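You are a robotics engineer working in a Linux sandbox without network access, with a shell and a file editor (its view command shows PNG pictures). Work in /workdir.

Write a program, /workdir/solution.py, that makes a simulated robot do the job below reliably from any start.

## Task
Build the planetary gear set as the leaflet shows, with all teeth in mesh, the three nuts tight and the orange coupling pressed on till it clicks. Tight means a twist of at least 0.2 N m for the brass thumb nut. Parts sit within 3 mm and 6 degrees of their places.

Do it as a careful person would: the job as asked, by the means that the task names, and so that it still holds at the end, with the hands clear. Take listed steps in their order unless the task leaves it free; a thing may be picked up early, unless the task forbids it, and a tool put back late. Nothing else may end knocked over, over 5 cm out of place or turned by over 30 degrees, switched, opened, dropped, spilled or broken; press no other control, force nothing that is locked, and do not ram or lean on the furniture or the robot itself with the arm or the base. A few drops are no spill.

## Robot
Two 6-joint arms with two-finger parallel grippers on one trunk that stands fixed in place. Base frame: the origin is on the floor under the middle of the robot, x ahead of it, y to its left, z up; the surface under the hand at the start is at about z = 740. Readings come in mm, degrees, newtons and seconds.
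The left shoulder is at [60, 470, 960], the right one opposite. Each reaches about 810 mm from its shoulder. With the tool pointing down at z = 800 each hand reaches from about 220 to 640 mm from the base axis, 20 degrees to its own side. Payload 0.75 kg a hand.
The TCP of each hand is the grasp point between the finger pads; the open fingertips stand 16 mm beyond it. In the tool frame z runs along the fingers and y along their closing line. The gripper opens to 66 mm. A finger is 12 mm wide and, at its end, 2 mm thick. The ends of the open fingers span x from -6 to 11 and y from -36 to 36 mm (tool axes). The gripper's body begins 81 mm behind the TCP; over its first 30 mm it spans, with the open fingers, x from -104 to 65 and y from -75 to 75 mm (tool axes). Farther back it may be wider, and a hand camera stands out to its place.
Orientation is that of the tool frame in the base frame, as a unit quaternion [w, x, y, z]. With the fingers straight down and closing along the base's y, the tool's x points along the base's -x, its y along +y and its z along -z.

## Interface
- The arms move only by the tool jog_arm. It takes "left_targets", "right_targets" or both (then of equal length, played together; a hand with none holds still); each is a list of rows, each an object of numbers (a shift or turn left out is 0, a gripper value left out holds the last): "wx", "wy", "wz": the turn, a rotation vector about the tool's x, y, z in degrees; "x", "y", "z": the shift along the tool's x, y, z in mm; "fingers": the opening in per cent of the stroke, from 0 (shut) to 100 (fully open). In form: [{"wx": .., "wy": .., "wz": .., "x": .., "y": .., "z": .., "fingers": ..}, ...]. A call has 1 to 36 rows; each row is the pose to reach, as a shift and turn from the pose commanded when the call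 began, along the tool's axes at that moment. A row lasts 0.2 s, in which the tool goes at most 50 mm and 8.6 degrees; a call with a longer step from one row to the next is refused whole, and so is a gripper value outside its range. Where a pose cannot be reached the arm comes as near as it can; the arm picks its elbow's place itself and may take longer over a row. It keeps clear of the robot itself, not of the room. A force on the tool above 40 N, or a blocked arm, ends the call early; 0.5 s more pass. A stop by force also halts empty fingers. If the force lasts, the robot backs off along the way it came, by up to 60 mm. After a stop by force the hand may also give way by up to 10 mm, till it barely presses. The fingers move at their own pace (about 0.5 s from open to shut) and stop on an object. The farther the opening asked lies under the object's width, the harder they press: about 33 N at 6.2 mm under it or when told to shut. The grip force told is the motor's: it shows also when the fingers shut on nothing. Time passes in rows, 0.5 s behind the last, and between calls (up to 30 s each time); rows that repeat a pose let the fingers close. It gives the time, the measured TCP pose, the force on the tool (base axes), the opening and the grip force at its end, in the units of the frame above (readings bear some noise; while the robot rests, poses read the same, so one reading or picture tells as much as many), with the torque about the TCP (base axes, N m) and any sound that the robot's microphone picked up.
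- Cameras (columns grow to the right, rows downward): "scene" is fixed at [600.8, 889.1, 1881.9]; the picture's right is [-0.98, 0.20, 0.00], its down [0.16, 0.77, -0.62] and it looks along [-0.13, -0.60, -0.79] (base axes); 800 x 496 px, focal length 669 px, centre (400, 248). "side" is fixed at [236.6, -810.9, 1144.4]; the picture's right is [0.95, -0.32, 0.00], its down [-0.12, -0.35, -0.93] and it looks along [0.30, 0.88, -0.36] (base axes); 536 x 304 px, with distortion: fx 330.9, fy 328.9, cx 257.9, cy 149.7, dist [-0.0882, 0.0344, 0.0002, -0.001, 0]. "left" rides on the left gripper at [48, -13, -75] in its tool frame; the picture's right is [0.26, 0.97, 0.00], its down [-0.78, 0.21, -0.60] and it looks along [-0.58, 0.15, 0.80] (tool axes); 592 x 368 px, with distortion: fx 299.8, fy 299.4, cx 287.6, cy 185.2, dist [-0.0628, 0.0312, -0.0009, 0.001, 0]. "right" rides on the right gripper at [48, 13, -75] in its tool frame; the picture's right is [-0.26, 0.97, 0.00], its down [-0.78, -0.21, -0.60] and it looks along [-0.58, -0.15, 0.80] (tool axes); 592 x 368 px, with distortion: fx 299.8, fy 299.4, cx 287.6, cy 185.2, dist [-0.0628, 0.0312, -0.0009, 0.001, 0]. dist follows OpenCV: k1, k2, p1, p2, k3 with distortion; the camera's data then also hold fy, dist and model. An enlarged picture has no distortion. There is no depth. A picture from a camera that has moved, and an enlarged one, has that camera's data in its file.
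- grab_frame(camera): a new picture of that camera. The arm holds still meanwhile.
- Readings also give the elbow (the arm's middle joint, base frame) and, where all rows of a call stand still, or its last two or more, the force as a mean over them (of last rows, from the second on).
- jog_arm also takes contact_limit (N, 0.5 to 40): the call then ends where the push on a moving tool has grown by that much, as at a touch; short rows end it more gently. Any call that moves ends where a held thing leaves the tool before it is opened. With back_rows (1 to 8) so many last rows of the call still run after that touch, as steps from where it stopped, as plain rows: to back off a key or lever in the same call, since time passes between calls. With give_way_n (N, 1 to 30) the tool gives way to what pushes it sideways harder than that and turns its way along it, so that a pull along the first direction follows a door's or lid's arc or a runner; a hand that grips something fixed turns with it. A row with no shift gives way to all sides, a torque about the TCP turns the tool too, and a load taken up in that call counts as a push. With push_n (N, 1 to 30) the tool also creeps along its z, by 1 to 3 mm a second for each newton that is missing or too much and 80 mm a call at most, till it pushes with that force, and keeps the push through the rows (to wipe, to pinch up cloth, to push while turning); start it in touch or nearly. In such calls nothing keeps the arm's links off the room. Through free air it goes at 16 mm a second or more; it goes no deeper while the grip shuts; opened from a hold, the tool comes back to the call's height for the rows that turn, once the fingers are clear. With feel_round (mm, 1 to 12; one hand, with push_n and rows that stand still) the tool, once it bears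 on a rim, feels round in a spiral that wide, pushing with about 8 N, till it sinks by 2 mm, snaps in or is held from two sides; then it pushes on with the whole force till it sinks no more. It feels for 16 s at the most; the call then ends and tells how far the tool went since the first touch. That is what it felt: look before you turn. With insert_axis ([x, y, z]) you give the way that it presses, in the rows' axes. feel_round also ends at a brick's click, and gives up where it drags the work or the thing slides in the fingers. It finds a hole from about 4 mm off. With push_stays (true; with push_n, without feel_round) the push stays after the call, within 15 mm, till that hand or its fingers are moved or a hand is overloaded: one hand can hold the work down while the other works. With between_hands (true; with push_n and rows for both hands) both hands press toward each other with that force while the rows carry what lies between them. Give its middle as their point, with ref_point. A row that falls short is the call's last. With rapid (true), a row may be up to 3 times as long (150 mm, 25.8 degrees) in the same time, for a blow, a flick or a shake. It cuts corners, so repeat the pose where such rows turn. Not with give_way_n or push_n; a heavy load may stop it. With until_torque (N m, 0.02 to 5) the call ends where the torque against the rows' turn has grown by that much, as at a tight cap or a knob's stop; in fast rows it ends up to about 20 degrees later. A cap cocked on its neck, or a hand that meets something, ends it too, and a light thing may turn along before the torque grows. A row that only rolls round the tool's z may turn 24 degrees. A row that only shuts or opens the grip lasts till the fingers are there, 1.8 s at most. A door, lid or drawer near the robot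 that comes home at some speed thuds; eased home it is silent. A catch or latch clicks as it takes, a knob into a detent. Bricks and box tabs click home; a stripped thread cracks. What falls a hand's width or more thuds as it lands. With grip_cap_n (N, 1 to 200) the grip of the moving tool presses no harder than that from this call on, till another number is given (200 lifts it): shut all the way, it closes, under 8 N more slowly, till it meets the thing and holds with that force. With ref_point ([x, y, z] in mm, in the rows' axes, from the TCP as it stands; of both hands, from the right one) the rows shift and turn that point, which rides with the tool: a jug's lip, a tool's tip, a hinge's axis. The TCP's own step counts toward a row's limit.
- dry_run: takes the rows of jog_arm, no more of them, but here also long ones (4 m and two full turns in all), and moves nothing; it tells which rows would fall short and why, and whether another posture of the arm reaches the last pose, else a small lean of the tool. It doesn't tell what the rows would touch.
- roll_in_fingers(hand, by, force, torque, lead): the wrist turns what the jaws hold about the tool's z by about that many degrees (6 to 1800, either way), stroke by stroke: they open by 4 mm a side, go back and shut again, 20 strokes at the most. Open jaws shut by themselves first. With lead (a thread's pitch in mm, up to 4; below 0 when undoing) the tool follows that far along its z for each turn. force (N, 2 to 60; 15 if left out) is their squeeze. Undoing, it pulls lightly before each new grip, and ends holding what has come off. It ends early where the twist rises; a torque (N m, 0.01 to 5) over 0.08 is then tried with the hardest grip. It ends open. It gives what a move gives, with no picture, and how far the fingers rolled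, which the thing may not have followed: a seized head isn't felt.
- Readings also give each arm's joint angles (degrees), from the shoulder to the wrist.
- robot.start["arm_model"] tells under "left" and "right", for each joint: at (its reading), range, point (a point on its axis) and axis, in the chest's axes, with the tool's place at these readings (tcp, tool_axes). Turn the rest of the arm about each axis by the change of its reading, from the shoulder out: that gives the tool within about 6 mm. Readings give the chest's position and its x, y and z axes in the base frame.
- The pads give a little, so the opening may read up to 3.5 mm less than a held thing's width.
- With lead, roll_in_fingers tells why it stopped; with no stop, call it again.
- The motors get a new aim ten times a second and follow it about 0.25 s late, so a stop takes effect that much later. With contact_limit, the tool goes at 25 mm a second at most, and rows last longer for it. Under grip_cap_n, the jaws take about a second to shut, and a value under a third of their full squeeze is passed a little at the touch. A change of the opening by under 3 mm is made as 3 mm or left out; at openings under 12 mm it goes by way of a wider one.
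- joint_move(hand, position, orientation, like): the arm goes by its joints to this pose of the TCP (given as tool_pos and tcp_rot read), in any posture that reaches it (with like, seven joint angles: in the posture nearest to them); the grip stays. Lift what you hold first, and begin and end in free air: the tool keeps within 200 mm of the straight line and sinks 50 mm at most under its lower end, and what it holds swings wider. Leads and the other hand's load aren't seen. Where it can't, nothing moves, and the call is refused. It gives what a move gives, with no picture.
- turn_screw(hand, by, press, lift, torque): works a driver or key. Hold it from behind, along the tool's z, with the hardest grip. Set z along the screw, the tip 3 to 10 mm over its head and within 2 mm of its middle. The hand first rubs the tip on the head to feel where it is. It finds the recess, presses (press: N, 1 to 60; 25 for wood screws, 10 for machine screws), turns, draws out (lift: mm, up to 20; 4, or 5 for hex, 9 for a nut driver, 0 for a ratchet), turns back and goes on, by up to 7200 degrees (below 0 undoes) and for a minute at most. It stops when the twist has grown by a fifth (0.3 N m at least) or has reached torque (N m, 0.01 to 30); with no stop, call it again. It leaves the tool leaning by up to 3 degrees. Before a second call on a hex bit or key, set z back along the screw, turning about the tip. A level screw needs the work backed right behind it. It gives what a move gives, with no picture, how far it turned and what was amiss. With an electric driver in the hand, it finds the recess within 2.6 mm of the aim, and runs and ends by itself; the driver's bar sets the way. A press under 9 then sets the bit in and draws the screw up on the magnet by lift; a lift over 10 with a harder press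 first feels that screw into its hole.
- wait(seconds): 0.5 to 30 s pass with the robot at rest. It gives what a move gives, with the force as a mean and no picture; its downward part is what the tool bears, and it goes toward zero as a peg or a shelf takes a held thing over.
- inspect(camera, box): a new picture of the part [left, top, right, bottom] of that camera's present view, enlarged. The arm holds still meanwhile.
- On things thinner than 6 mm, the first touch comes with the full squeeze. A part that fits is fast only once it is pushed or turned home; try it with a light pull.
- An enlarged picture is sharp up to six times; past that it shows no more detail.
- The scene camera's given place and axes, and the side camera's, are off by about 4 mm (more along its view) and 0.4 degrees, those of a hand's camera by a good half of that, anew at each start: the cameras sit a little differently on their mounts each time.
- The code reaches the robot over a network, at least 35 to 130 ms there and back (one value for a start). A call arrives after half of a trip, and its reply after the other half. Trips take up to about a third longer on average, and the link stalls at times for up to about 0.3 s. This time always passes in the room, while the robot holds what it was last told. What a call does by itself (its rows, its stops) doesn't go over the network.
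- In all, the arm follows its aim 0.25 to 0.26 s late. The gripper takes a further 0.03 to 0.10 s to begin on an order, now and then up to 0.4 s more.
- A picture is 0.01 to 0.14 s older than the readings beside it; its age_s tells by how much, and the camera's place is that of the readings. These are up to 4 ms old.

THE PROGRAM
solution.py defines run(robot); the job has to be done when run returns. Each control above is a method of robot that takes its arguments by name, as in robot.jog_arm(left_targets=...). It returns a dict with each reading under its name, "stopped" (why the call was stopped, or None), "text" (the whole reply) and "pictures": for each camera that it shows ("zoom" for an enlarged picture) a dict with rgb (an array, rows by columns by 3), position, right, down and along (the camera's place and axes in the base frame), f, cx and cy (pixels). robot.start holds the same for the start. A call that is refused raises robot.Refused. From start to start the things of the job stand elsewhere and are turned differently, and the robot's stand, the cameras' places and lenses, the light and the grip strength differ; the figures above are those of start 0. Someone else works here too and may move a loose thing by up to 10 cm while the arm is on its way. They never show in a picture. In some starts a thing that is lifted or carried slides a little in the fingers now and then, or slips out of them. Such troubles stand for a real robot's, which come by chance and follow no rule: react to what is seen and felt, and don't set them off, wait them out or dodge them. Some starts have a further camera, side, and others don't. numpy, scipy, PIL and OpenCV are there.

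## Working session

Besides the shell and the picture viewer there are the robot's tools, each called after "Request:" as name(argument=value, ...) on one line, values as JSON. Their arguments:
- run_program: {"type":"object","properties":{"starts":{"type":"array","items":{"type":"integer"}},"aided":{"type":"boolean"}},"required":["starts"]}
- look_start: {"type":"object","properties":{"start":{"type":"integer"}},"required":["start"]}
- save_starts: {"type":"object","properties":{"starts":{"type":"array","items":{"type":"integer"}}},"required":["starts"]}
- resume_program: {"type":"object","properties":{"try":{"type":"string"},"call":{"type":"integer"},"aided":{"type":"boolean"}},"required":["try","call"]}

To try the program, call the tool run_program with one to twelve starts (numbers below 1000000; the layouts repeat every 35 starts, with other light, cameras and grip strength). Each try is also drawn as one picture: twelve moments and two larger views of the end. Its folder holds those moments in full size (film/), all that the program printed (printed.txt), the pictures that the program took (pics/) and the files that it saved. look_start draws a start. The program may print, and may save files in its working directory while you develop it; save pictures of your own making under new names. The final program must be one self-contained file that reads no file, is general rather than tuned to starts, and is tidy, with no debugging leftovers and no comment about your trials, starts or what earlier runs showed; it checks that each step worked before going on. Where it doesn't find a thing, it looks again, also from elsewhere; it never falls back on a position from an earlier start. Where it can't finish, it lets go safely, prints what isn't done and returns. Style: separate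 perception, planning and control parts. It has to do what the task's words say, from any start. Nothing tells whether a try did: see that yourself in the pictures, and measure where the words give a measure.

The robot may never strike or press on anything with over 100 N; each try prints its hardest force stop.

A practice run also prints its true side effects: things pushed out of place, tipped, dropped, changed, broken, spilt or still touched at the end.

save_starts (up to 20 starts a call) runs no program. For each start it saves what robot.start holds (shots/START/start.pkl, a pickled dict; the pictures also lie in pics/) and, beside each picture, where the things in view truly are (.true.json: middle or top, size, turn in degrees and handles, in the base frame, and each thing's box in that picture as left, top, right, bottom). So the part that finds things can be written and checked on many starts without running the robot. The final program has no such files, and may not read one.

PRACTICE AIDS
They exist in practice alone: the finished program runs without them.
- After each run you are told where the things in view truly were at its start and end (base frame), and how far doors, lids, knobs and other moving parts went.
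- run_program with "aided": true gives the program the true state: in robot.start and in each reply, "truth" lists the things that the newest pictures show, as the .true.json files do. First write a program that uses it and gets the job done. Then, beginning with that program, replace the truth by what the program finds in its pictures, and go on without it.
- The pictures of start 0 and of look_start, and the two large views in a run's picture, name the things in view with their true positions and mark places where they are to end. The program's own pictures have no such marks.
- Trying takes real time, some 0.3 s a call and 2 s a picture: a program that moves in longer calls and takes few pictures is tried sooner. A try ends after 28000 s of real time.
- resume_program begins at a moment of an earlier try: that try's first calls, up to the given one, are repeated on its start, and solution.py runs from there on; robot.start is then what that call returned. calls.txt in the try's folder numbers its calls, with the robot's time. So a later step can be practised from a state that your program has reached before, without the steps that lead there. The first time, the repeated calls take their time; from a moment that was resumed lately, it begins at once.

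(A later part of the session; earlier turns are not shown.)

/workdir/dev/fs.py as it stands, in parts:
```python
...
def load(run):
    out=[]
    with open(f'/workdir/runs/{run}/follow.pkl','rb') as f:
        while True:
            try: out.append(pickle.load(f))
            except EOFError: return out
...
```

```bash
cd /workdir; cat src/g_find.py; for r in 050_start88 050_start89 050_start99; do echo == $r; grep -E "MOUNT|CARRY|DRAG|SEARCH|Trying|MISHAP|mishap|Stop" runs/$r/log.txt | sed -E 's/  +/ /g' | cut -c1-110 | tail -22; done
```

```text
def disc(radius):
    return cv2.getStructuringElement(cv2.MORPH_ELLIPSE, (2 * int(radius) + 1,) * 2)


def depth_in(mask):
    return cv2.distanceTransform(mask.astype(np.uint8), cv2.DIST_L2, 3)


def in_work_area(points):
    reach = np.min([np.linalg.norm((points - shoulder)[..., :2], axis=-1) for shoulder in SHOULDERS.values()], axis=0)
    return (points[..., 0] > 190) & (reach < 790) & (np.abs(points[..., 1]) < 680)


def patches_in(picture, mask):
    """The connected patches of a mask, with their places and sizes on the table; largest first."""
    count, labels, stats, _ = cv2.connectedComponentsWithStats(mask.astype(np.uint8))
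    found = []
    for label, (left, top, width, height, area) in enumerate(stats[1:count], 1):
        spot = picture.on_level((left + width / 2, top + height / 2), TABLE + 10)
        scale = picture.scale(spot)
        if area >= 12 and in_work_area(spot):
            found.append(Patch(area / scale ** 2, spot, math.hypot(width, height) / scale / 2, labels == label, True))
    return sorted(found, key=lambda patch: -patch.area)


def strange_patches(picture, known):
    """The patches on the table, of a part's size, that none of the known things accounts for."""
    blocks = [thing for thing in known if thing.kind is PARTS_BLOCK]
    on_block = np.zeros(picture.odd.shape, np.uint8)
    for block in blocks:
        cv2.fillConvexPoly(on_block, picture.hull_of(block.crown), 1)
    on_block = (on_block > 0) & (depth_in(picture.hue[..., 0] > -0.33) > 1.5)
    explained = picture.covered(blocks, 5.0) & ~on_block | picture.covered([thing for thing in known if thing not in blocks], 5.0)
    mask = (picture.odd & ~explained & (picture.view_depth > 0)).astype(np.uint8)
    mask = cv2.morphologyEx(cv2.morphologyEx(mask, cv2.MORPH_CLOSE, disc(2)), cv2.MORPH_OPEN, disc(1)) > 0
    width = 36 * picture.scale(picture.on_level(picture.size * [0.5, 0.3], TABLE))
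    bulk = mask & (depth_in(depth_in(mask) < width) < 1.5 * width)
    found = []
    for patch in patches_in(picture, bulk) + patches_in(picture, mask & ~bulk):
        rim = cv2.dilate(patch.mask.astype(np.uint8), disc(4)) > patch.mask
        whole = picture.view_depth[rim].min() > 0
        free = (~picture.odd | explained)[rim].mean()
        least = 1200 if not whole else 110 if explained[rim].mean() > 0.15 else 35
        if patch.area > least and patch.radius < 160 and free > 0.45:
            found.append(patch._replace(radius=patch.radius + (0 if whole else 40), whole=whole))
    return sorted(found, key=lambda patch: -patch.area)


def green_patches(picture):
    green = (picture.hue[..., 0] < -0.28) & (picture.hue[..., 1] < 0.36) & ~picture.fingers
    return [patch for patch in patches_in(picture, cv2.morphologyEx(green.astype(np.uint8), cv2.MORPH_OPEN, disc(1)))
            if patch.area > 2500]


def fit_housing(picture, shape, guess, reach, turns=range(0, 360, 5)):
    """The housing, whose shape takes in what is mounted, in a picture whose camera's place may be off by centimetres and degrees."""
    def settle(start):
        return picture.refine(shape, start, looseness((20, 20, 20, 5, 5, 10)), reaches=(7, 5, 4, 3, 2, 1.5, 1, 0.5, 0.3))

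    starts = picture.slide(shape, [guess @ pose(about_z(angle)) for angle in turns], reach, keep=5, grain=2.5)
    fit = max(map(settle, starts or [guess]), key=merit_of)
    return max((settle(fit.pose @ pose(about_z(angle))) for angle in ((0, 120, 240) if len(turns) > 20 else (0,))), key=merit_of)


def likely_kinds(patch, missing):
    """The kinds of thing that a patch may be, by its size; one that runs out of the picture must be large and still sought."""
    kinds = LEAFLET + [PARTS_BLOCK] if patch.whole else [kind for kind in missing if kind.radius > 35]
    return [kind for kind in kinds if 0.2 * kind.radius ** 2 < patch.area < 14 * kind.radius * (kind.radius + kind.height)]


def identify(bench, wide, close, patch, kinds):
    """The largest kind of thing whose shape and hue fit a patch of the wide picture in the closer picture."""
    best, found = 0.0, None
    fallen = [kind for kind in kinds if kind.rests and kind in bench.fallen and kind in bench.missing()]
    for kind, toppled in [(kind, False) for kind in kinds] + [(kind, True) for kind in fallen]:
        spot = close.on_level(close.pixels(patch.spot), TABLE + (10 if toppled else kind.height / 2))
        reach = min(max(0.6 * patch.radius, 0.8 * kind.radius - 0.5 * patch.radius) + 6, 90)
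        if toppled:
            fit = bench.fit_toppled(close, kind, kind.rests, spot, reach, range(0, 360, 8))
        else:
            fit = bench.fit_standing(close, kind, upright([*spot[:2], TABLE]), reach, range(0, kind.period or 1, 4))
        thing = Thing(kind, fit.pose)
        hue = np.median(close.sample(close.hue, apply(fit.pose, kind.shape.faces)), axis=0)
        score = fit.score - max(0.0, np.linalg.norm(hue - kind.hue) - 0.2)
        if score < 0.47 or fit.count < 0.5 * len(kind.shape.points) or score ** 3 * fit.count * kind.radius < best:
            continue
        body, near = wide.covered([thing], 0.0), wide.covered([thing], 4.0)
        round_it = wide.covered([thing], 12.0) & ~near & ~wide.covered(bench.things, 3.0) & (wide.view_depth > 0)
        if near[patch.mask].mean() > 0.3 and wide.odd[body].mean() > 0.45 and wide.odd[round_it].sum() <= 0.6 * round_it.sum():
            best, found = score ** 3 * fit.count * kind.radius, thing
    return found


class TableMap:
    """Where the table is bare, where it has been searched, and what stands behind the parts."""

    CELL = 5.0
    CELLS = np.stack(np.meshgrid(np.arange(150, 880, CELL), np.arange(-720, 740, CELL), TABLE, indexing='ij'), -1)[:, :, 0]
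    SIZE = CELLS.shape[:2]
    WORK_AREA = in_work_area(CELLS) & (CELLS[..., 0] > 215) & (CELLS[..., 0] < 780) & (np.abs(CELLS[..., 1] - 30) < 620)

    def __init__(self):
        self.votes, self.room, self.clutter = np.zeros(self.SIZE, int), np.zeros(self.SIZE), np.zeros((0, 3))
        self.seen = np.zeros(self.SIZE, bool)
        self.search_anew()

    def search_anew(self):
        self.looks, self.searched = np.zeros(self.SIZE, int), np.zeros(self.SIZE, bool)
        self.dismissed = []                         # the patches that turned out to be no part

    def was_dismissed(self, patch):
        return sum(np.linalg.norm(patch.spot - old.spot) < 8 + 0.3 * old.radius and patch.area < 2 * old.area
                   and old.area < 2 * patch.area for old in self.dismissed) > 1

    def would_search(self, picture, camera):
        """The cells that a picture like this one shows well from another place of the camera."""
        distance = np.linalg.norm(self.CELLS - camera[:3, 3], axis=2)
        return ((picture.sample(picture.view_depth, self.CELLS, camera) * distance / picture.f > 28)
                & (distance < 1.6 * (camera[2, 3] - TABLE)))

    def note(self, picture, known):
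        shown = self.would_search(picture, picture.camera)
        unhidden = picture.sample((picture.view_depth > 0) & ~picture.covered(known, 4.0), self.CELLS)
        self.looks += shown
        self.searched |= shown & unhidden
        self.seen |= self.searched
        self.votes += unhidden * np.where(picture.sample(depth_in(~picture.odd) > 2, self.CELLS), 3, -2)

    def conclude(self, known):
        """Works out the room that each cell has on the table, and takes what stands behind it for tall."""
        top = self.votes > 0
        for thing in known:
            top |= np.linalg.norm(self.CELLS[..., :2] - thing.position[:2], axis=2) < min(thing.kind.radius, 70) + 12
            top[self.index(thing.crown)] = True
        top = cv2.morphologyEx(cv2.morphologyEx(top.astype(np.uint8), cv2.MORPH_CLOSE, disc(2)), cv2.MORPH_OPEN, disc(3))
        labels = cv2.connectedComponents(top)[1]
        top = labels == labels[self.index(known[0].position)]
        top |= cv2.morphologyEx((~top).astype(np.uint8), cv2.MORPH_OPEN, disc(5)) == 0
        self.room = depth_in(np.pad(top[1:-1, 1:-1], 1)) * self.CELL
        self.room *= gaps_to(np.vstack([thing.bounds for thing in known]), self.CELLS) < 170
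        depth = depth_in(~top) * self.CELL
        behind = (np.cumsum(top, axis=0) > 30) & (depth > 0) & (depth < 130) & (self.seen | (self.CELLS[..., 0] > 620))
        _, labels, stats, _ = cv2.connectedComponentsWithStats(behind.astype(np.uint8))
        leaflet = np.abs(stats[labels, cv2.CC_STAT_WIDTH] * self.CELL - 450) < 110      # it leans back on its stand
        points = self.CELLS + UP * np.minimum(np.where(leaflet, 20 + 1.8 * depth, 135 + depth), 270)[..., None]
        self.clutter = points[::2, ::2][behind[::2, ::2]]

    def keep_off(self, point):
        self.room = np.minimum(self.room, np.linalg.norm(self.CELLS[..., :2] - point[:2], axis=2))

    def index(self, points):
        cells = np.round((points[..., :2] - self.CELLS[0, 0, :2]) / self.CELL).astype(int)
        return tuple(np.clip(cells, 0, np.array(self.SIZE) - 1).T)

    def room_at(self, points):
        return self.room[self.index(points)]
== 050_start88
 155 245.2 CARRY left thumb nut (449 94) cost 1.0 head -59 lean 0 -> (370 460)
 169 269.0 DRAG left gear housing (607 70) cost 13.0 head 24 lean 24 -> (473 191) side 1
 224 345.0 DRAG left gear housing (506 161) cost 4.5 head -117 lean 0 -> (457 195) side -1
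 246 381.4 MOUNT left large bearing (475 353) cost 4.1 head -46 lean 0 -> (459 195)
 265 408.0 DRAG left planet carrier (763 236) cost 32.4 head -18 lean 50 -> (734 263) side 0
 279 428.3 MOUNT left planet carrier (734 269) cost 11.2 head -2 lean 41 -> (458 195)
 303 463.5 MOUNT left planet pin (471 420) cost 0.0 head -7 lean 0 -> (484 178)
 321 492.9 MOUNT left planet pin (520 410) cost 0.0 head -7 lean 0 -> (432 181)
 342 519.7 MOUNT left planet pin (457 1) cost 1.6 head -50 lean 12 -> (462 225)
 367 548.2 MOUNT left bronze bush (504 468) cost 0.3 head -0 lean 0 -> (483 179)
 388 577.8 MOUNT left bronze bush (550 330) cost 0.4 head -16 lean 0 -> (431 182)
 407 604.8 MOUNT left bronze bush (578 392) cost 0.4 head -9 lean 0 -> (460 225)
 428 633.6 MOUNT left planet gear (402 395) cost 0.3 head -12 lean 0 -> (484 178)
 451 663.8 MOUNT left planet gear (370 319) cost 0.5 head -56 lean 0 -> (432 182)
 476 695.0 MOUNT left planet gear (408 -7) cost 1.2 head -54 lean 0 -> (461 224)
 497 724.5 CARRY right housing cover (452 -160) cost 3.7 head 38 lean 0 -> (420 -440)
 512 754.8 DRAG right ring gear (615 -162) cost 19.2 head 89 lean 0 -> (462 -209) side 1
 534 784.6 CARRY right ring gear (468 -203) cost 21.7 head 18 lean 30 -> (380 10)
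 554 842.2 MOUNT left ring gear (381 11) cost 8.6 head -3 lean 24 -> (458 195)
 563 860.1 !! MISHAP the ring gear slipped out of the fingers
 563 860.1 SEARCH ring gear
 716 1061.3 SEARCH ring gear
== 050_start89
 650 1013.1 MOUNT left sun gear shaft (341 270) cost 0.2 head -66 lean 0 -> (408 127)
 680 1058.9 !! MISHAP the sun gear shaft caught on its way in
 690 1078.9 MOUNT left sun gear shaft (352 299) cost 0.2 head -0 lean 0 -> (408 127)
 721 1125.8 !! MISHAP the sun gear shaft caught on its way in
 731 1146.4 MOUNT left sun gear shaft (351 300) cost 0.4 head 15 lean 0 -> (408 127)
 761 1193.4 !! MISHAP the sun gear shaft caught on its way in
 771 1213.6 MOUNT left sun gear shaft (351 300) cost 0.7 head -30 lean 0 -> (408 127)
 798 1246.0 CARRY right carrier top (531 -421) cost 4.3 head 21 lean 0 -> (320 -20)
 813 1276.1 MOUNT left carrier top (320 -20) cost 1.3 head -47 lean 0 -> (408 127)
 840 1314.0 CARRY right housing cover (346 -193) cost 5.3 head 44 lean 0 -> (290 -40)
 855 1341.1 MOUNT left housing cover (290 -42) cost 2.4 head -81 lean 12 -> (409 126)
 888 1394.2 !! MISHAP the housing cover caught on its way in
 898 1414.8 MOUNT left housing cover (392 399) cost 0.0 head -27 lean 0 -> (409 126)
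 928 1459.7 !! MISHAP the housing cover caught on its way in
 938 1479.9 MOUNT left housing cover (360 390) cost 0.0 head -15 lean 0 -> (409 126)
 966 1524.2 !! MISHAP the housing cover caught on its way in
 976 1544.8 MOUNT left housing cover (362 389) cost 0.2 head -0 lean 0 -> (409 126)
1011 1585.2 CARRY right small bearing (444 -361) cost 7.0 head 16 lean 0 -> (290 -30)
1026 1614.6 MOUNT left small bearing (291 -30) cost 4.0 head -65 lean 0 -> (409 126)
1056 1659.4 !! MISHAP the small bearing does not sit in its place
1056 1659.4 MOUNT left small bearing (408 126) cost 5.2 head -45 lean 0 -> (409 126)
1080 1696.1 !! MISHAP the small bearing does not sit in its place
== 050_start99
 380 544.0 MOUNT left bronze bush (456 572) cost 0.3 head 14 lean 0 -> (485 155)
 403 576.6 MOUNT left bronze bush (324 463) cost 1.1 head -1 lean 0 -> (453 195)
 424 607.0 MOUNT left bronze bush (296 405) cost 1.3 head -15 lean 0 -> (435 146)
 447 637.6 MOUNT left planet gear (551 549) cost 0.3 head 9 lean 0 -> (485 155)
 471 674.7 MOUNT left planet gear (310 88) cost 0.3 head -57 lean 0 -> (452 195)
 490 703.3 MOUNT left planet gear (352 380) cost 1.1 head -17 lean 0 -> (433 146)
 518 739.5 CARRY right small bearing (466 -239) cost 0.9 head 30 lean 0 -> (270 10)
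 533 770.7 DRAG right ring gear (534 -103) cost 18.0 head -15 lean 0 -> (447 -186) side -1
 550 797.0 CARRY left small bearing (272 11) cost 0.3 head -65 lean 0 -> (400 40)
 565 832.9 CARRY right housing cover (352 -65) cost 3.4 head 54 lean 0 -> (280 -210)
 581 871.1 CARRY right ring gear (459 -173) cost 8.7 head -16 lean 0 -> (280 0)
 601 912.1 MOUNT left planet gear (485 156) cost 0.6 head -37 lean 0 -> (485 155)
 623 934.1 MOUNT left ring gear (280 -0) cost 3.2 head -155 lean 0 -> (457 166)
 658 978.3 MOUNT left sun gear shaft (315 168) cost 0.0 head -50 lean 0 -> (457 165)
 679 1008.2 CARRY right carrier top (297 -356) cost 3.9 head 26 lean 0 -> (320 -20)
 694 1037.0 MOUNT left carrier top (320 -20) cost 0.6 head -32 lean 0 -> (457 166)
 725 1076.0 CARRY right housing cover (281 -209) cost 4.0 head 50 lean 0 -> (280 -10)
 740 1104.5 MOUNT left housing cover (281 -10) cost 1.0 head -50 lean 6 -> (457 165)
 769 1144.6 MOUNT left small bearing (400 39) cost 5.2 head -52 lean 0 -> (457 165)
 792 1180.0 MOUNT left thumb nut (410 340) cost 0.3 head -20 lean 0 -> (519 144)
 852 1292.1 MOUNT left thumb nut (329 323) cost 0.8 head -29 lean 0 -> (444 230)
 913 1393.3 SEARCH thumb nut
```

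```bash
cd /workdir; ls runs/050_start99 | head -20; grep -iE "nut" runs/050_start99/log.txt | head -20 | cut -c1-160; cat runs/050_start99/printed.txt | tail -30 | cut -c1-200
```

```text
calls.txt
ck
d
film
film.png
follow.pkl
log.txt
map.png
moves.pkl
pics
printed.txt
solution.py
texts.txt
  25   42.7 identify (301 88) a1261 r31 planet gear [-0.12, 0.22] | planet gear 0.78 n87 planet pin 0.32 n82 thumb nut 0.31 n80 0.6s
  27   42.7 identify (324 316) a812 r24 thumb nut [0.08, -0.67] | thumb nut 0.82 n80 planet gear 0.34 n88 planet pin 0.26 n82 0.4s
  28   42.7 identify (387 263) a759 r22 thumb nut [0.09, -0.63] | thumb nut 0.71 n80 planet gear 0.28 n87 planet pin 0.27 n82 0.6s
  29   42.7 identify (323 460) a648 r21 bronze bush [0.22, -0.36] | bronze bush 0.71 n99 planet pin 0.43 n83 thumb nut 0.27 n80 0.5s
  31   42.7 identify (643 370) a409 r18 planet pin [-0.14, 0.28] | planet pin 0.72 n79 bronze bush 0.24 n99 thumb nut 0.22 n80 0.7s
  32   42.7 identify (474 355) a296 r16 planet pin [-0.14, 0.25] | planet pin 0.70 n82 bronze bush 0.25 n99 thumb nut 0.18 n80 0.7s
  33   42.7 identify (354 218) a146 r11 planet pin [-0.13, 0.24] | planet pin 0.63 n82 thumb nut 0.17 n80 sun gear shaft 0.16 n139 0.3s
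  39   54.4 identify (548 547) a1041 r26 planet gear [-0.07, 0.15] | planet gear 0.84 n85 thumb nut 0.29 n80 planet pin 0.28 n82 0.7s
  40   54.4 identify (353 381) a1004 r27 planet gear [-0.06, 0.12] | planet gear 0.73 n93 planet pin 0.32 n80 thumb nut 0.28 n80 1.5s
  53   69.5 identify (678 169) a482 r36 None  | thumb nut 0.55 n80 planet gear 0.49 n83 bronze bush 0.44 n99 0.5s
  76  104.8 identify (296 -347) a2391 r52 carrier top [-0.16, 0.29] | carrier top 0.68 n185 planet pin 0.48 n82 thumb nut 0.30 n80 2.3s
  78  104.8 identify (463 -240) a971 r26 small bearing [0.6, 0.05] | small bearing 0.80 n182 thumb nut 0.31 n80 planet gear 0.29 n87 0.4s
  85  112.1 identify (555 -38) a272 r22 None  | planet pin 0.35 n57 thumb nut 0.35 n45 planet gear 0.18 n60 0.3s
  86  112.1 identify (605 -83) a160 r14 None  | thumb nut 0.44 n45 planet gear 0.24 n38 small bearing 0.21 n76 0.6s
  87  112.1 identify (601 -40) a137 r12 None  | thumb nut 0.45 n69 planet pin 0.22 n65 planet gear 0.17 n61 0.6s
  90  118.9 identify (637 -620) a456 r36 None  | thumb nut 0.13 n80 planet carrier 0.11 n216 bronze bush 0.11 n99 0.4s
  96  124.0 identify (557 -38) a219 r20 None  | bronze bush 0.35 n32 thumb nut 0.35 n48 planet pin 0.28 n64 0.2s
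 101  129.7 identify (601 -84) a201 r21 None  | bronze bush 0.34 n26 thumb nut 0.30 n44 planet gear 0.25 n30 0.7s
 108  141.7 identify (324 96) a246 r17 planet gear [-0.1, 0.19] | planet gear 0.81 n80 thumb nut 0.37 n75 planet pin 0.31 n81 0.4s
 109  141.7 identify (329 179) a169 r15 None  | thumb nut 0.32 n80 planet pin 0.27 n82 planet gear 0.27 n82 0.7s
Stopping: no thumb nut was found standing.
Not mounted: thumb nut, orange coupling.
```

```bash
cd /workdir; cat dev/h_main.py; cat dev/pp.py dev/t_cp.py
```

```text
import gzip, traceback
np.set_printoptions(linewidth=200, suppress=True, precision=1)
class G: t0 = time.time(); over = False; mishaps = 0; robot = None; job = None; fits = []; pics = 0
def log(*a):
    with open('log.txt', 'a') as f: print('%4d %6.1f' % (G.robot.n, G.robot.t), *a, file=f)
def snap(tag, pic, *items):
    im = None
    for (shape, placed, hid), col in zip(items, ((255, 0, 255), (0, 255, 255), (255, 255, 0))): im = draw(pic, shape, placed, im, col, hid)
    im = pic.rgb[:, :, ::-1].copy() if im is None else im
    cv2.putText(im, f'{G.robot.n} {tag}', (4, 14), 0, 0.5, (0, 0, 255), 1); os.makedirs('d', exist_ok=True); cv2.imwrite(f'd/{G.robot.n:04d}_{tag.split()[0]}.jpg', im)
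def after(owner, name, fn):
    orig = owner[name] if isinstance(owner, dict) else getattr(owner, name)
    def g(*a, **k):
        t0 = time.time(); r = orig(*a, **k); G.dt = time.time() - t0
        fn(r, *a, **k); return r
    owner.__setitem__(name, g) if isinstance(owner, dict) else setattr(owner, name, g)
def before(owner, name, fn):
    orig = getattr(owner, name)
    def g(*a, **k):
        fn(*a, **k); return orig(*a, **k)
    setattr(owner, name, g)
class Rec2(Rec):
    t = 0.0
    def __getattr__(s, k):
        if k.startswith('__') or k == 'r': raise AttributeError(k)
        f = getattr(s.r, k)
        def g(**kw):
            if time.time() - G.t0 > LIMIT and not G.over: G.over = True; log('!! TIME LIMIT'); raise Unfinished('time limit')
            s.n += 1; r = f(**kw); s.t = r.get('t', s.t)
            if r.get('stopped') and 'torque grew' not in r['stopped']: log('!! STOP', r['stopped'][:110])
            if r.get('heard'): log('!! heard', r['heard'])
            if k != 'inspect':
                with open('texts.txt', 'a') as ft: print(s.n, repr(r['text']), file=ft)
                with open('moves.pkl', 'ab') as fm: pickle.dump((s.n, k, kw, {a: b for a, b in r.items() if a not in ('pictures', 'text')}), fm)
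            return r
        return g
def xy(p): return '(%.0f %.0f)' % (p[0], p[1])
def show_move(m): return m and '%s %s %s cost %.1f head %.0f lean %d -> %s' % (m.arm.side, m.thing.kind.name, xy(m.thing.position), m.cost, m.grasp.heading, m.grasp.lean, xy(m.goal[:3, 3]) + (' tilt %.0f>%.0f' % (tilt_of(m.thing.pose), tilt_of(m.goal)) if m.thing.toppled else ''))
def on_identify(r, bench, wide, close, patch, kinds):
    best = sorted(G.fits, key=lambda x: -x[1].score)[:3]; G.fits = []
    hue = np.median(close.sample(close.hue, apply(r.pose, r.kind.shape.faces)), axis=0).astype(float).round(2).tolist() if r else ''
    log('identify', xy(patch.spot), 'a%.0f r%.0f' % (patch.area, patch.radius), r and r.kind.name, hue, '|', *['%s %.2f n%d' % (k.name, f.score, f.count) for k, f in best], '%.1fs' % G.dt)
    snap('id ' + (r.kind.name if r else ''), close, *([(r.shape, r.pose, ())] if r else []))
def checkpoint(j, *a):
    os.makedirs('ck', exist_ok=True); pickle.dump(dump_job(j, G.robot.n), gzip.open(f'ck/{G.robot.n:04d}.pkl', 'wb', 1))
    if G.mishaps > MOST: raise Unfinished('too many mishaps')
    if STOP and (STOP == 'setup' or a and a[0].name == STOP): raise Unfinished('stop asked')
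def instrument():
    g = instrument.__globals__
    after(Bench, 'fit_standing', lambda r, s, p, kind, *a: G.fits.append((kind, r)))
    after(Bench, 'fit_toppled', lambda r, s, p, kind, *a: G.fits.append((type('K', (), dict(name='TOPPLED%.0f %s' % (tilt_of(r.pose), kind.name))), r)))
    after(g, 'identify', on_identify)
    after(g, 'fit_housing', lambda r, p, *a: log('housing fit %.2f n%d' % (r.score, r.count), xy(r.pose[:3, 3]), '%.0f' % yaw_of(r.pose)))
    after(Hand, 'scan', lambda r, s: log('scanned', s.side, xy(s.tool[:3, 3]), 'missing', len(s.bench.missing())))
    after(Bench, 'see_loose', lambda r, s, p, t: (G.fits.clear(), log(' loose %.2f' % r.score, pose_twist(inverse(t.pose) @ r.pose)), snap('loose %.2f' % r.score, p, (t.shape, r.pose, ()))))
    after(Bench, 'see_held', lambda r, s, p, t, hold: (log(' held %.2f n%d' % (r.score, r.count), pose_twist(inverse(p.tool @ hold) @ r.pose)), snap('held %.2f' % r.score, p, (t.shape, r.pose, ()))))
    after(Bench, 'see_mounted', lambda r, s, p, t, e: (log(' seated %.2f n%d' % (r.score, r.count), pose_twist(inverse(e) @ r.pose)), snap('seated %.2f' % r.score, p, (t.kind.shape, r.pose, s.hiders(t, near=t.position)))))
    after(Bench, 'see_carrier', lambda r, s, p: setattr(G, 'carrier', 'carrier %.2f %.1f' % (r.score, yaw_of(inverse(s.housing.pose) @ r.pose))))
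    after(Bench, 'see_assembly', lambda r, s, p, learn=False: (setattr(G, 'asm', 'asm %.2f n%d %s' % (r.score, r.count, (r.pose - s.calibration.housing)[:3, 3])), setattr(G, 'pic', p), learn and log(' ', G.asm, getattr(G, 'carrier', ''))))
    after(Builder, 'see_goal', lambda r, s, goal: (log(' align', s.offset(r), G.asm, getattr(G, 'carrier', '')), snap('align', G.pic, *[(x.kind.shape, x.pose, s.bench.hiders(x, near=x.position)) for x in [s.bench.housing] + s.bench.mounted(CARRIER) + [s.held]])))
    after(Hand, 'sink', lambda r, s, goal, h, *a: log(' sink %.1f' % h, s.offset(goal), 'F', s.force))
    after(Builder, 'work_in', lambda r, s, goal, w, f: log(' ! work', w, f, s.offset(goal), 'F', s.force))
    after(Builder, 'roll', lambda r, s, a, step, o, **k: step < 20 and log(' roll %.0f' % a, 'Tz', s.reply[s.side + '_torque'][2], 'w', s.width, bool(r)))
    after(Hand, 'close_on', lambda r, s, t, g: log(' gripped w', s.width, 'F', s.reply[s.side + '_grip_force'], 'err', (s.tool - grasp_pose(t.kind, t.pose, *g[1:]))[:3, 3]))
    def on_follow(r, s, path, free=True, forces=None, **o):
        e = (s.tool - path[-1])[:3, 3]; q = s.model.joints_for(path[-1])
        with open('follow.pkl', 'ab') as f: pickle.dump(dict(n=G.robot.n, side=s.side, free=free, forces=forces is not None, goal=q, got=s.joints, cmd=solve_joints(s.side, s.command), tracked=s.tracked, sag=s.extra_sag, fr=s.extra_friction, held=s.held and s.held.kind.name, err=e, rows=len(path), stopped=r), f)
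        if np.linalg.norm(e) > 4 and free and forces is None: log(' ~off', s.side[0], e, (s.joints - q).round(2).tolist(), 'sag', s.extra_sag.round(1).tolist(), s.tracked)
    after(Arm, 'follow', on_follow)
    before(Builder, 'mount', lambda s, m: log('MOUNT', show_move(m)))
    before(Hand, 'carry', lambda s, m: log('CARRY', show_move(m)))
    before(Job, 'drag', lambda s, p: log('DRAG', show_move(p), 'side', p.grasp.side))
    after(g, 'first_step', lambda r, a, b, bench, p, *d: p and p.blockers and log('BLOCKED', p.action, show_move(p), [b.kind.name for b in p.blockers], bool(r)))
    before(Hand, 'rake', lambda s, m: log('RAKE', show_move(m))); before(Job, 'check_housing', lambda s: log('CHECK housing')); before(Job, 'find_housing_again', lambda s, h: log('REFIND housing'))
    after(Hand, 'pull', lambda r, s, t, shift: log(' pulled', shift, xy(t.position)))
    after(Builder, 'check_mesh', lambda r, s: log('MESH', r, [round(float(wrap(yaw_of(t.pose) - s.bench.meshing_yaw(PLANET), 24)), 1) for t in s.bench.things if t.kind is PLANET], G.carrier))
    before(Job, 'search', lambda s, k: log('SEARCH', k.name))
    Mishap.__init__ = lambda s, m: (log('!! MISHAP', m), setattr(G, 'mishaps', G.mishaps + 1), None)[2]
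    before(Job, 'advance', checkpoint); before(Job, 'bring_housing', checkpoint)
    after(Job, 'set_up', lambda r, s: (log('SETUP', s.builder.side, 'missing', [k.name for k in s.bench.missing()], len(s.bench.things)), cv2.imwrite('map.png', map_image(s.bench))))
    def started(r, s, robot):
        G.job = s
        if RESUME: st = min((pickle.load(gzip.open(f)) for f in RESUME), key=lambda st: abs(st['t'] - robot.start['t'])); load_job(s, st); robot.n = st['n']; robot.t = st['t']
    after(Job, '__init__', started)
core_run = run
def run(robot):
    G.t0 = time.time(); G.robot = Rec2(robot); instrument()
    try: core_run(G.robot)
    except Exception: log(traceback.format_exc()); print('crash')
    log('END real %.0f cpu %.0f' % (time.time() - G.t0, time.process_time()))
"""pp.py cols scale run:call ... -> v/t.png ; raw pictures of these calls"""
import sys, glob, cv2, numpy as np
def pic_file(run, call):
    L = [l.split() for l in open(f'/workdir/runs/{run}/calls.txt')]
    calls = [int(l[0]) for l in L if l[-1] == 'inspect']
    fs = sorted(glob.glob(f'/workdir/runs/{run}/pics/*zoom.png'), key=lambda f: int(f.split('/')[-1].split('_')[0]))
    calls = calls[len(calls) - len(fs):]
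    return fs[max(i for i, c in enumerate(calls) if c <= call)]
if __name__ == '__main__':
    cols, sc = int(sys.argv[1]), float(sys.argv[2]); ims = []
    for a in sys.argv[3:]:
        run, call = a.split(':'); dbg = call.startswith('d'); call = int(call.lstrip('d'))
        f = sorted(glob.glob(f'/workdir/runs/{run}/d/{call:04d}_*'))[0] if dbg else pic_file(run, call)
        im = cv2.resize(cv2.imread(f), (int(592 * sc), int(368 * sc)), interpolation=cv2.INTER_CUBIC if sc > 1 else cv2.INTER_AREA)
        cv2.putText(im, a[4:], (4, im.shape[0] - 6), 0, 0.45, (0, 0, 255), 1); ims.append(im)
    ims += [ims[0] * 0] * (-len(ims) % cols)
    cv2.imwrite('/workdir/v/t.png', np.vstack([np.hstack(ims[i:i + cols]) for i in range(0, len(ims), cols)]))
from ph import *
def st(run,n):
    return state(run,max(c for c in (int(f[-8:-4]) for f in glob.glob(f'/workdir/runs/{run}/ck/*')) if c<=n))
def pic(j,run,n,side):
    p = pic_file(run, n); d = json.load(open(p[:-4] + '.json')); d['rgb'] = np.array(Image.open(p).convert('RGB'))
    return Picture(d,[h for h in j.hands if h.side==side][0].model,66)
if __name__=='__main__':
  j=st('048_start18',580); t=[t for t in j.bench.things if t.kind is COUPLING][0]; j2=st('048_start14',276); t2=[t for t in j2.bench.things if t.kind is COUPLING][0]
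  P=[(pic(j,'048_start18',578,'right'),t.pose),(pic(j,'048_start18',581,'right'),t.pose),(pic(j2,'048_start14',272,'right'),t2.pose)]
  res=[]
  for z0 in (0,1,2):
   for h in (14,15,16,17):
    for r in (10,10.5,11):
      for R in (18.2,18.75):
        sh=Shape().arcs((16.75,29),(18.75,27),(R,h),count=40).post(18.75,h+1,26,count=3).arcs((r-0.5,z0),(r,h),(5.5,z0)).post(r,2,13).solid(16.75,27,29).solid(18.75,h+.3,27).solid(r,z0+.3,h)
        fs=[max((p.refine(sh,s,looseness((5,5,1.5,3,3,5),s,upright(s[:3,3])),reaches=(2,1.2,.8,.5,.3,.3)) for s in p.slide(sh,[g],8,keep=2)),key=merit_of) for p,g in P]
        res.append((round(np.mean([f.score for f in fs]),3),z0,h,r,R,[round(f.score,2) for f in fs],[round(tilt_of(f.pose)) for f in fs]))
  for x in sorted(res,key=lambda x:-x[0])[:8]: print(x)
```

```bash
cd /workdir; grep -E "identify" runs/050_start99/log.txt | awk '$1>109' | sed -E 's/  +/ /g' | grep -E "nut 0\.[4-9]" | cut -c1-130; grep -E "SETUP|SEARCH|CARRY.*nut" runs/050_start99/log.txt | cut -c1-150
```

```text
 119 154.6 identify (402 273) a126 r13 thumb nut [0.08, -0.62] | thumb nut 0.75 n76 planet gear 0.30 n80 planet pin 0.21 n61 1.3s
 127 164.7 identify (596 -44) a436 r22 None | thumb nut 0.45 n67 bronze bush 0.26 n92 planet gear 0.26 n57 2.4s
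 129 164.7 identify (337 330) a129 r15 thumb nut [0.09, -0.62] | thumb nut 0.76 n76 planet gear 0.31 n80 planet pin 0.25 n68 1.0s
 139 177.1 identify (603 -45) a195 r13 None | thumb nut 0.54 n67 planet gear 0.22 n62 bronze bush 0.21 n75 0.2s
 148 192.5 identify (606 -107) a418 r26 None | thumb nut 0.45 n52 bronze bush 0.42 n29 planet pin 0.35 n52 0.5s
 162 213.5 identify (558 -35) a164 r21 None | thumb nut 0.41 n43 bronze bush 0.37 n35 planet gear 0.28 n35 0.2s
 163 213.5 identify (607 -77) a155 r14 None | thumb nut 0.41 n48 bronze bush 0.32 n30 planet gear 0.29 n24 0.2s
 185 239.3 identify (601 -41) a116 r12 None | thumb nut 0.49 n72 planet pin 0.21 n58 bronze bush 0.14 n85 0.4s
 198 265.6 identify (610 -86) a135 r14 None | thumb nut 0.41 n48 small bearing 0.24 n70 bronze bush 0.22 n72 0.4s
 199 265.6 identify (605 -43) a133 r11 None | thumb nut 0.43 n68 planet pin 0.23 n78 planet gear 0.22 n61 0.3s
 219 300.3 identify (685 191) a573 r47 None | planet gear 0.52 n83 thumb nut 0.47 n80 bronze bush 0.46 n98 0.4s
 227 310.9 identify (608 -52) a180 r13 None | thumb nut 0.51 n67 bronze bush 0.27 n71 planet pin 0.24 n78 0.2s
 981 1524.0 identify (686 203) a564 r50 None | planet gear 0.52 n83 thumb nut 0.52 n80 bronze bush 0.51 n98 0.7s
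 119  154.6 SEARCH thumb nut
 240  338.6 SETUP left missing ['thumb nut'] 21
 240  338.6 CARRY left thumb nut (394 268) cost 0.3 head -61 lean 0 -> (410 340)
 913 1393.3 SEARCH thumb nut
```

Request:
look_start(start=99)

```text
t: 0.0
left_tool_pos: [400.0, 296.3, 1018.6]
left_tcp_rot: [-0.006, 0.001, 1.0, 0.004]
left_wrist_force: [0.9, -0.5, 0.5]
left_torque: [0.01, -0.03, 0.0]
left_gripper_width: 65.9
left_grip_force: 0.1
left_joint angles: [27.0, 5.3, 0.0, 91.4, 0.0, 84.2, 26.9]
left_elbow: [137.0, 431.1, 1253.0]
right_tool_pos: [335.1, -109.7, 1039.1]
right_tcp_rot: [-0.005, -0.002, 1.0, -0.006]
right_wrist_force: [-0.7, -0.5, 0.3]
right_torque: [0.0, -0.04, 0.0]
right_gripper_width: 65.9
right_grip_force: 0.0
right_joint angles: [52.6, 19.7, 0.0, 67.2, 0.0, 94.0, 52.3]
right_elbow: [155.0, -345.0, 1222.0]
chest position: [0.1, -0.0, 960.1]
chest axes: [[1.0, -0.0002, 0.0], [0.0002, 1.0, 0.0], [0.0, 0.0, 1.0]]
pictures: runs/051_start99/pics/000_scene.png, runs/051_start99/pics/000_right.png, runs/051_start99/pics/000_left.png, runs/051_start99/pics/000_side.png
```

View /workdir/runs/051_start99/pics/000_scene.png

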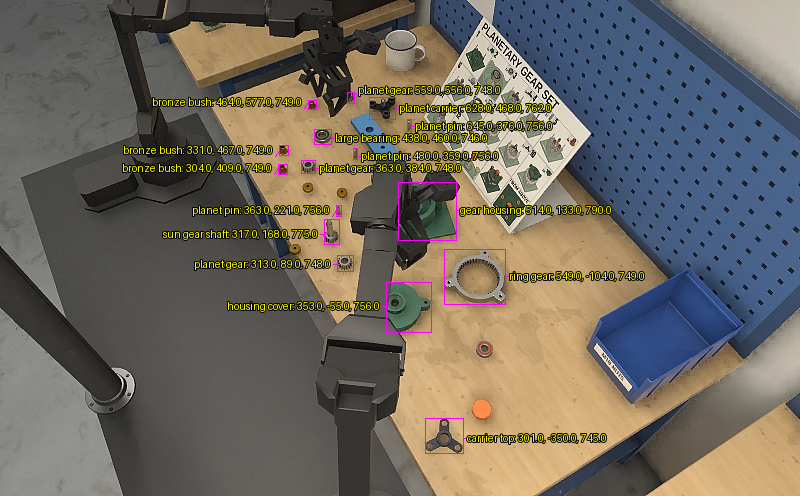

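```bash
cd /workdir; ls runs/051_start99/pics; python - <<'E'
import json,glob
for f in glob.glob('runs/051_start99/pics/*.json'):
    d=json.load(open(f)); print(f, list(d)[:10])
E
python dev/pp.py 3 0.7 050_start99:d53 050_start99:d219 050_start99:d981
```

```text
000_left.json
000_left.png
000_right.json
000_right.png
000_scene.json
000_scene.png
000_side.json
000_side.png
runs/051_start99/pics/000_left.json ['position', 'right', 'down', 'along', 'f', 'cx', 'cy', 'fy', 'dist', 'model']
runs/051_start99/pics/000_scene.json ['position', 'right', 'down', 'along', 'f', 'cx', 'cy', 'age_s']
runs/051_start99/pics/000_side.json ['position', 'right', 'down', 'along', 'f', 'cx', 'cy', 'fy', 'dist', 'model']
runs/051_start99/pics/000_right.json ['position', 'right', 'down', 'along', 'f', 'cx', 'cy', 'fy', 'dist', 'model']
```

```bash
cd /workdir; python - <<'E'
import json,numpy as np
d=json.load(open('runs/051_start99/pics/000_scene.json'))
def at(u,v,z=748):
    r=np.array(d['along'])+np.array(d['right'])*(u-d['cx'])/d['f']+np.array(d['down'])*(v-d['cy'])/d['f']
    p=np.array(d['position']); return p+r*(z-p[2])/r[2]
print(at(295,249),at(308,187),at(342,192), at(270,250,740), at(430,470,740),at(200,80,740))
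E
grep -E "identify \((1[0-9][0-9]|2[0-9][0-9]) " runs/050_start99/log.txt | sed -E 's/  +/ /g' | cut -c1-130; grep scanned runs/050_start99/log.txt | awk '$4=="left"' | awk '{printf "%s:%s %s ", $1,$5,$6}'; ls runs | grep -E "start(29|64|99)$"
```

```text
[226.17087925 175.56618613 748.        ] [327.80672794 324.53555703 748.        ] [392.33449448 270.42411479 748.        ] [176.8561932  206.39339089 740.        ] [ 241.80448978 -392.2690972   740.        ] [230.86116901 820.41060304 740.        ]
 21 42.7 identify (218 499) a7995 r138 None | carrier top 0.15 n183 planet carrier 0.15 n233 ring gear 0.10 n168 0.5s
 30 42.7 identify (296 403) a579 r20 bronze bush [0.19, -0.41] | bronze bush 0.69 n99 planet pin 0.44 n82 planet gear 0.31 n86 0.8
 48 63.7 identify (223 298) a1446 r98 None | carrier top 0.14 n181 housing cover 0.08 n204 0.8s
 72 104.8 identify (236 -522) a16875 r166 None | housing cover 0.11 n214 carrier top 0.11 n179 0.4s
 76 104.8 identify (296 -347) a2391 r52 carrier top [-0.16, 0.29] | carrier top 0.68 n185 planet pin 0.48 n82 thumb nut 0.30 n80 2
 159 209.6 identify (269 -619) a57 r10 None | bronze bush 0.09 n99 planet pin 0.08 n82 thumb nut 0.08 n80 0.1s
33:(316 247) 42:(393 407) 49:(259 112) 53:(369 203) 109:(296 300) 115:(480 482) 119:(237 257) 124:(315 247) 129:(243 272) 134:(375 348) 141:(381 215) 145:(399 464) 150:(263 269) 152:(385 365) 206:(314 338) 209:(495 411) 211:(255 257) 216:(408 411) 220:(497 232) 224:(489 483) 227:(290 202) 229:(281 292) 231:(419 481) 233:(264 251) 235:(338 424) 237:(580 576) 240:(447 266) 916:(362 309) 919:(294 308) 922:(330 435) 924:(273 207) 927:(462 393) 929:(434 116) 969:(316 336) 973:(494 411) 975:(256 256) 978:(408 411) 982:(499 231) 984:(487 484) 986:(246 254) 988:(276 106) 990:(339 523) 994:(553 473) 996:(265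 251) 998:(328 376) 046_start64
050_start99
051_start99
```

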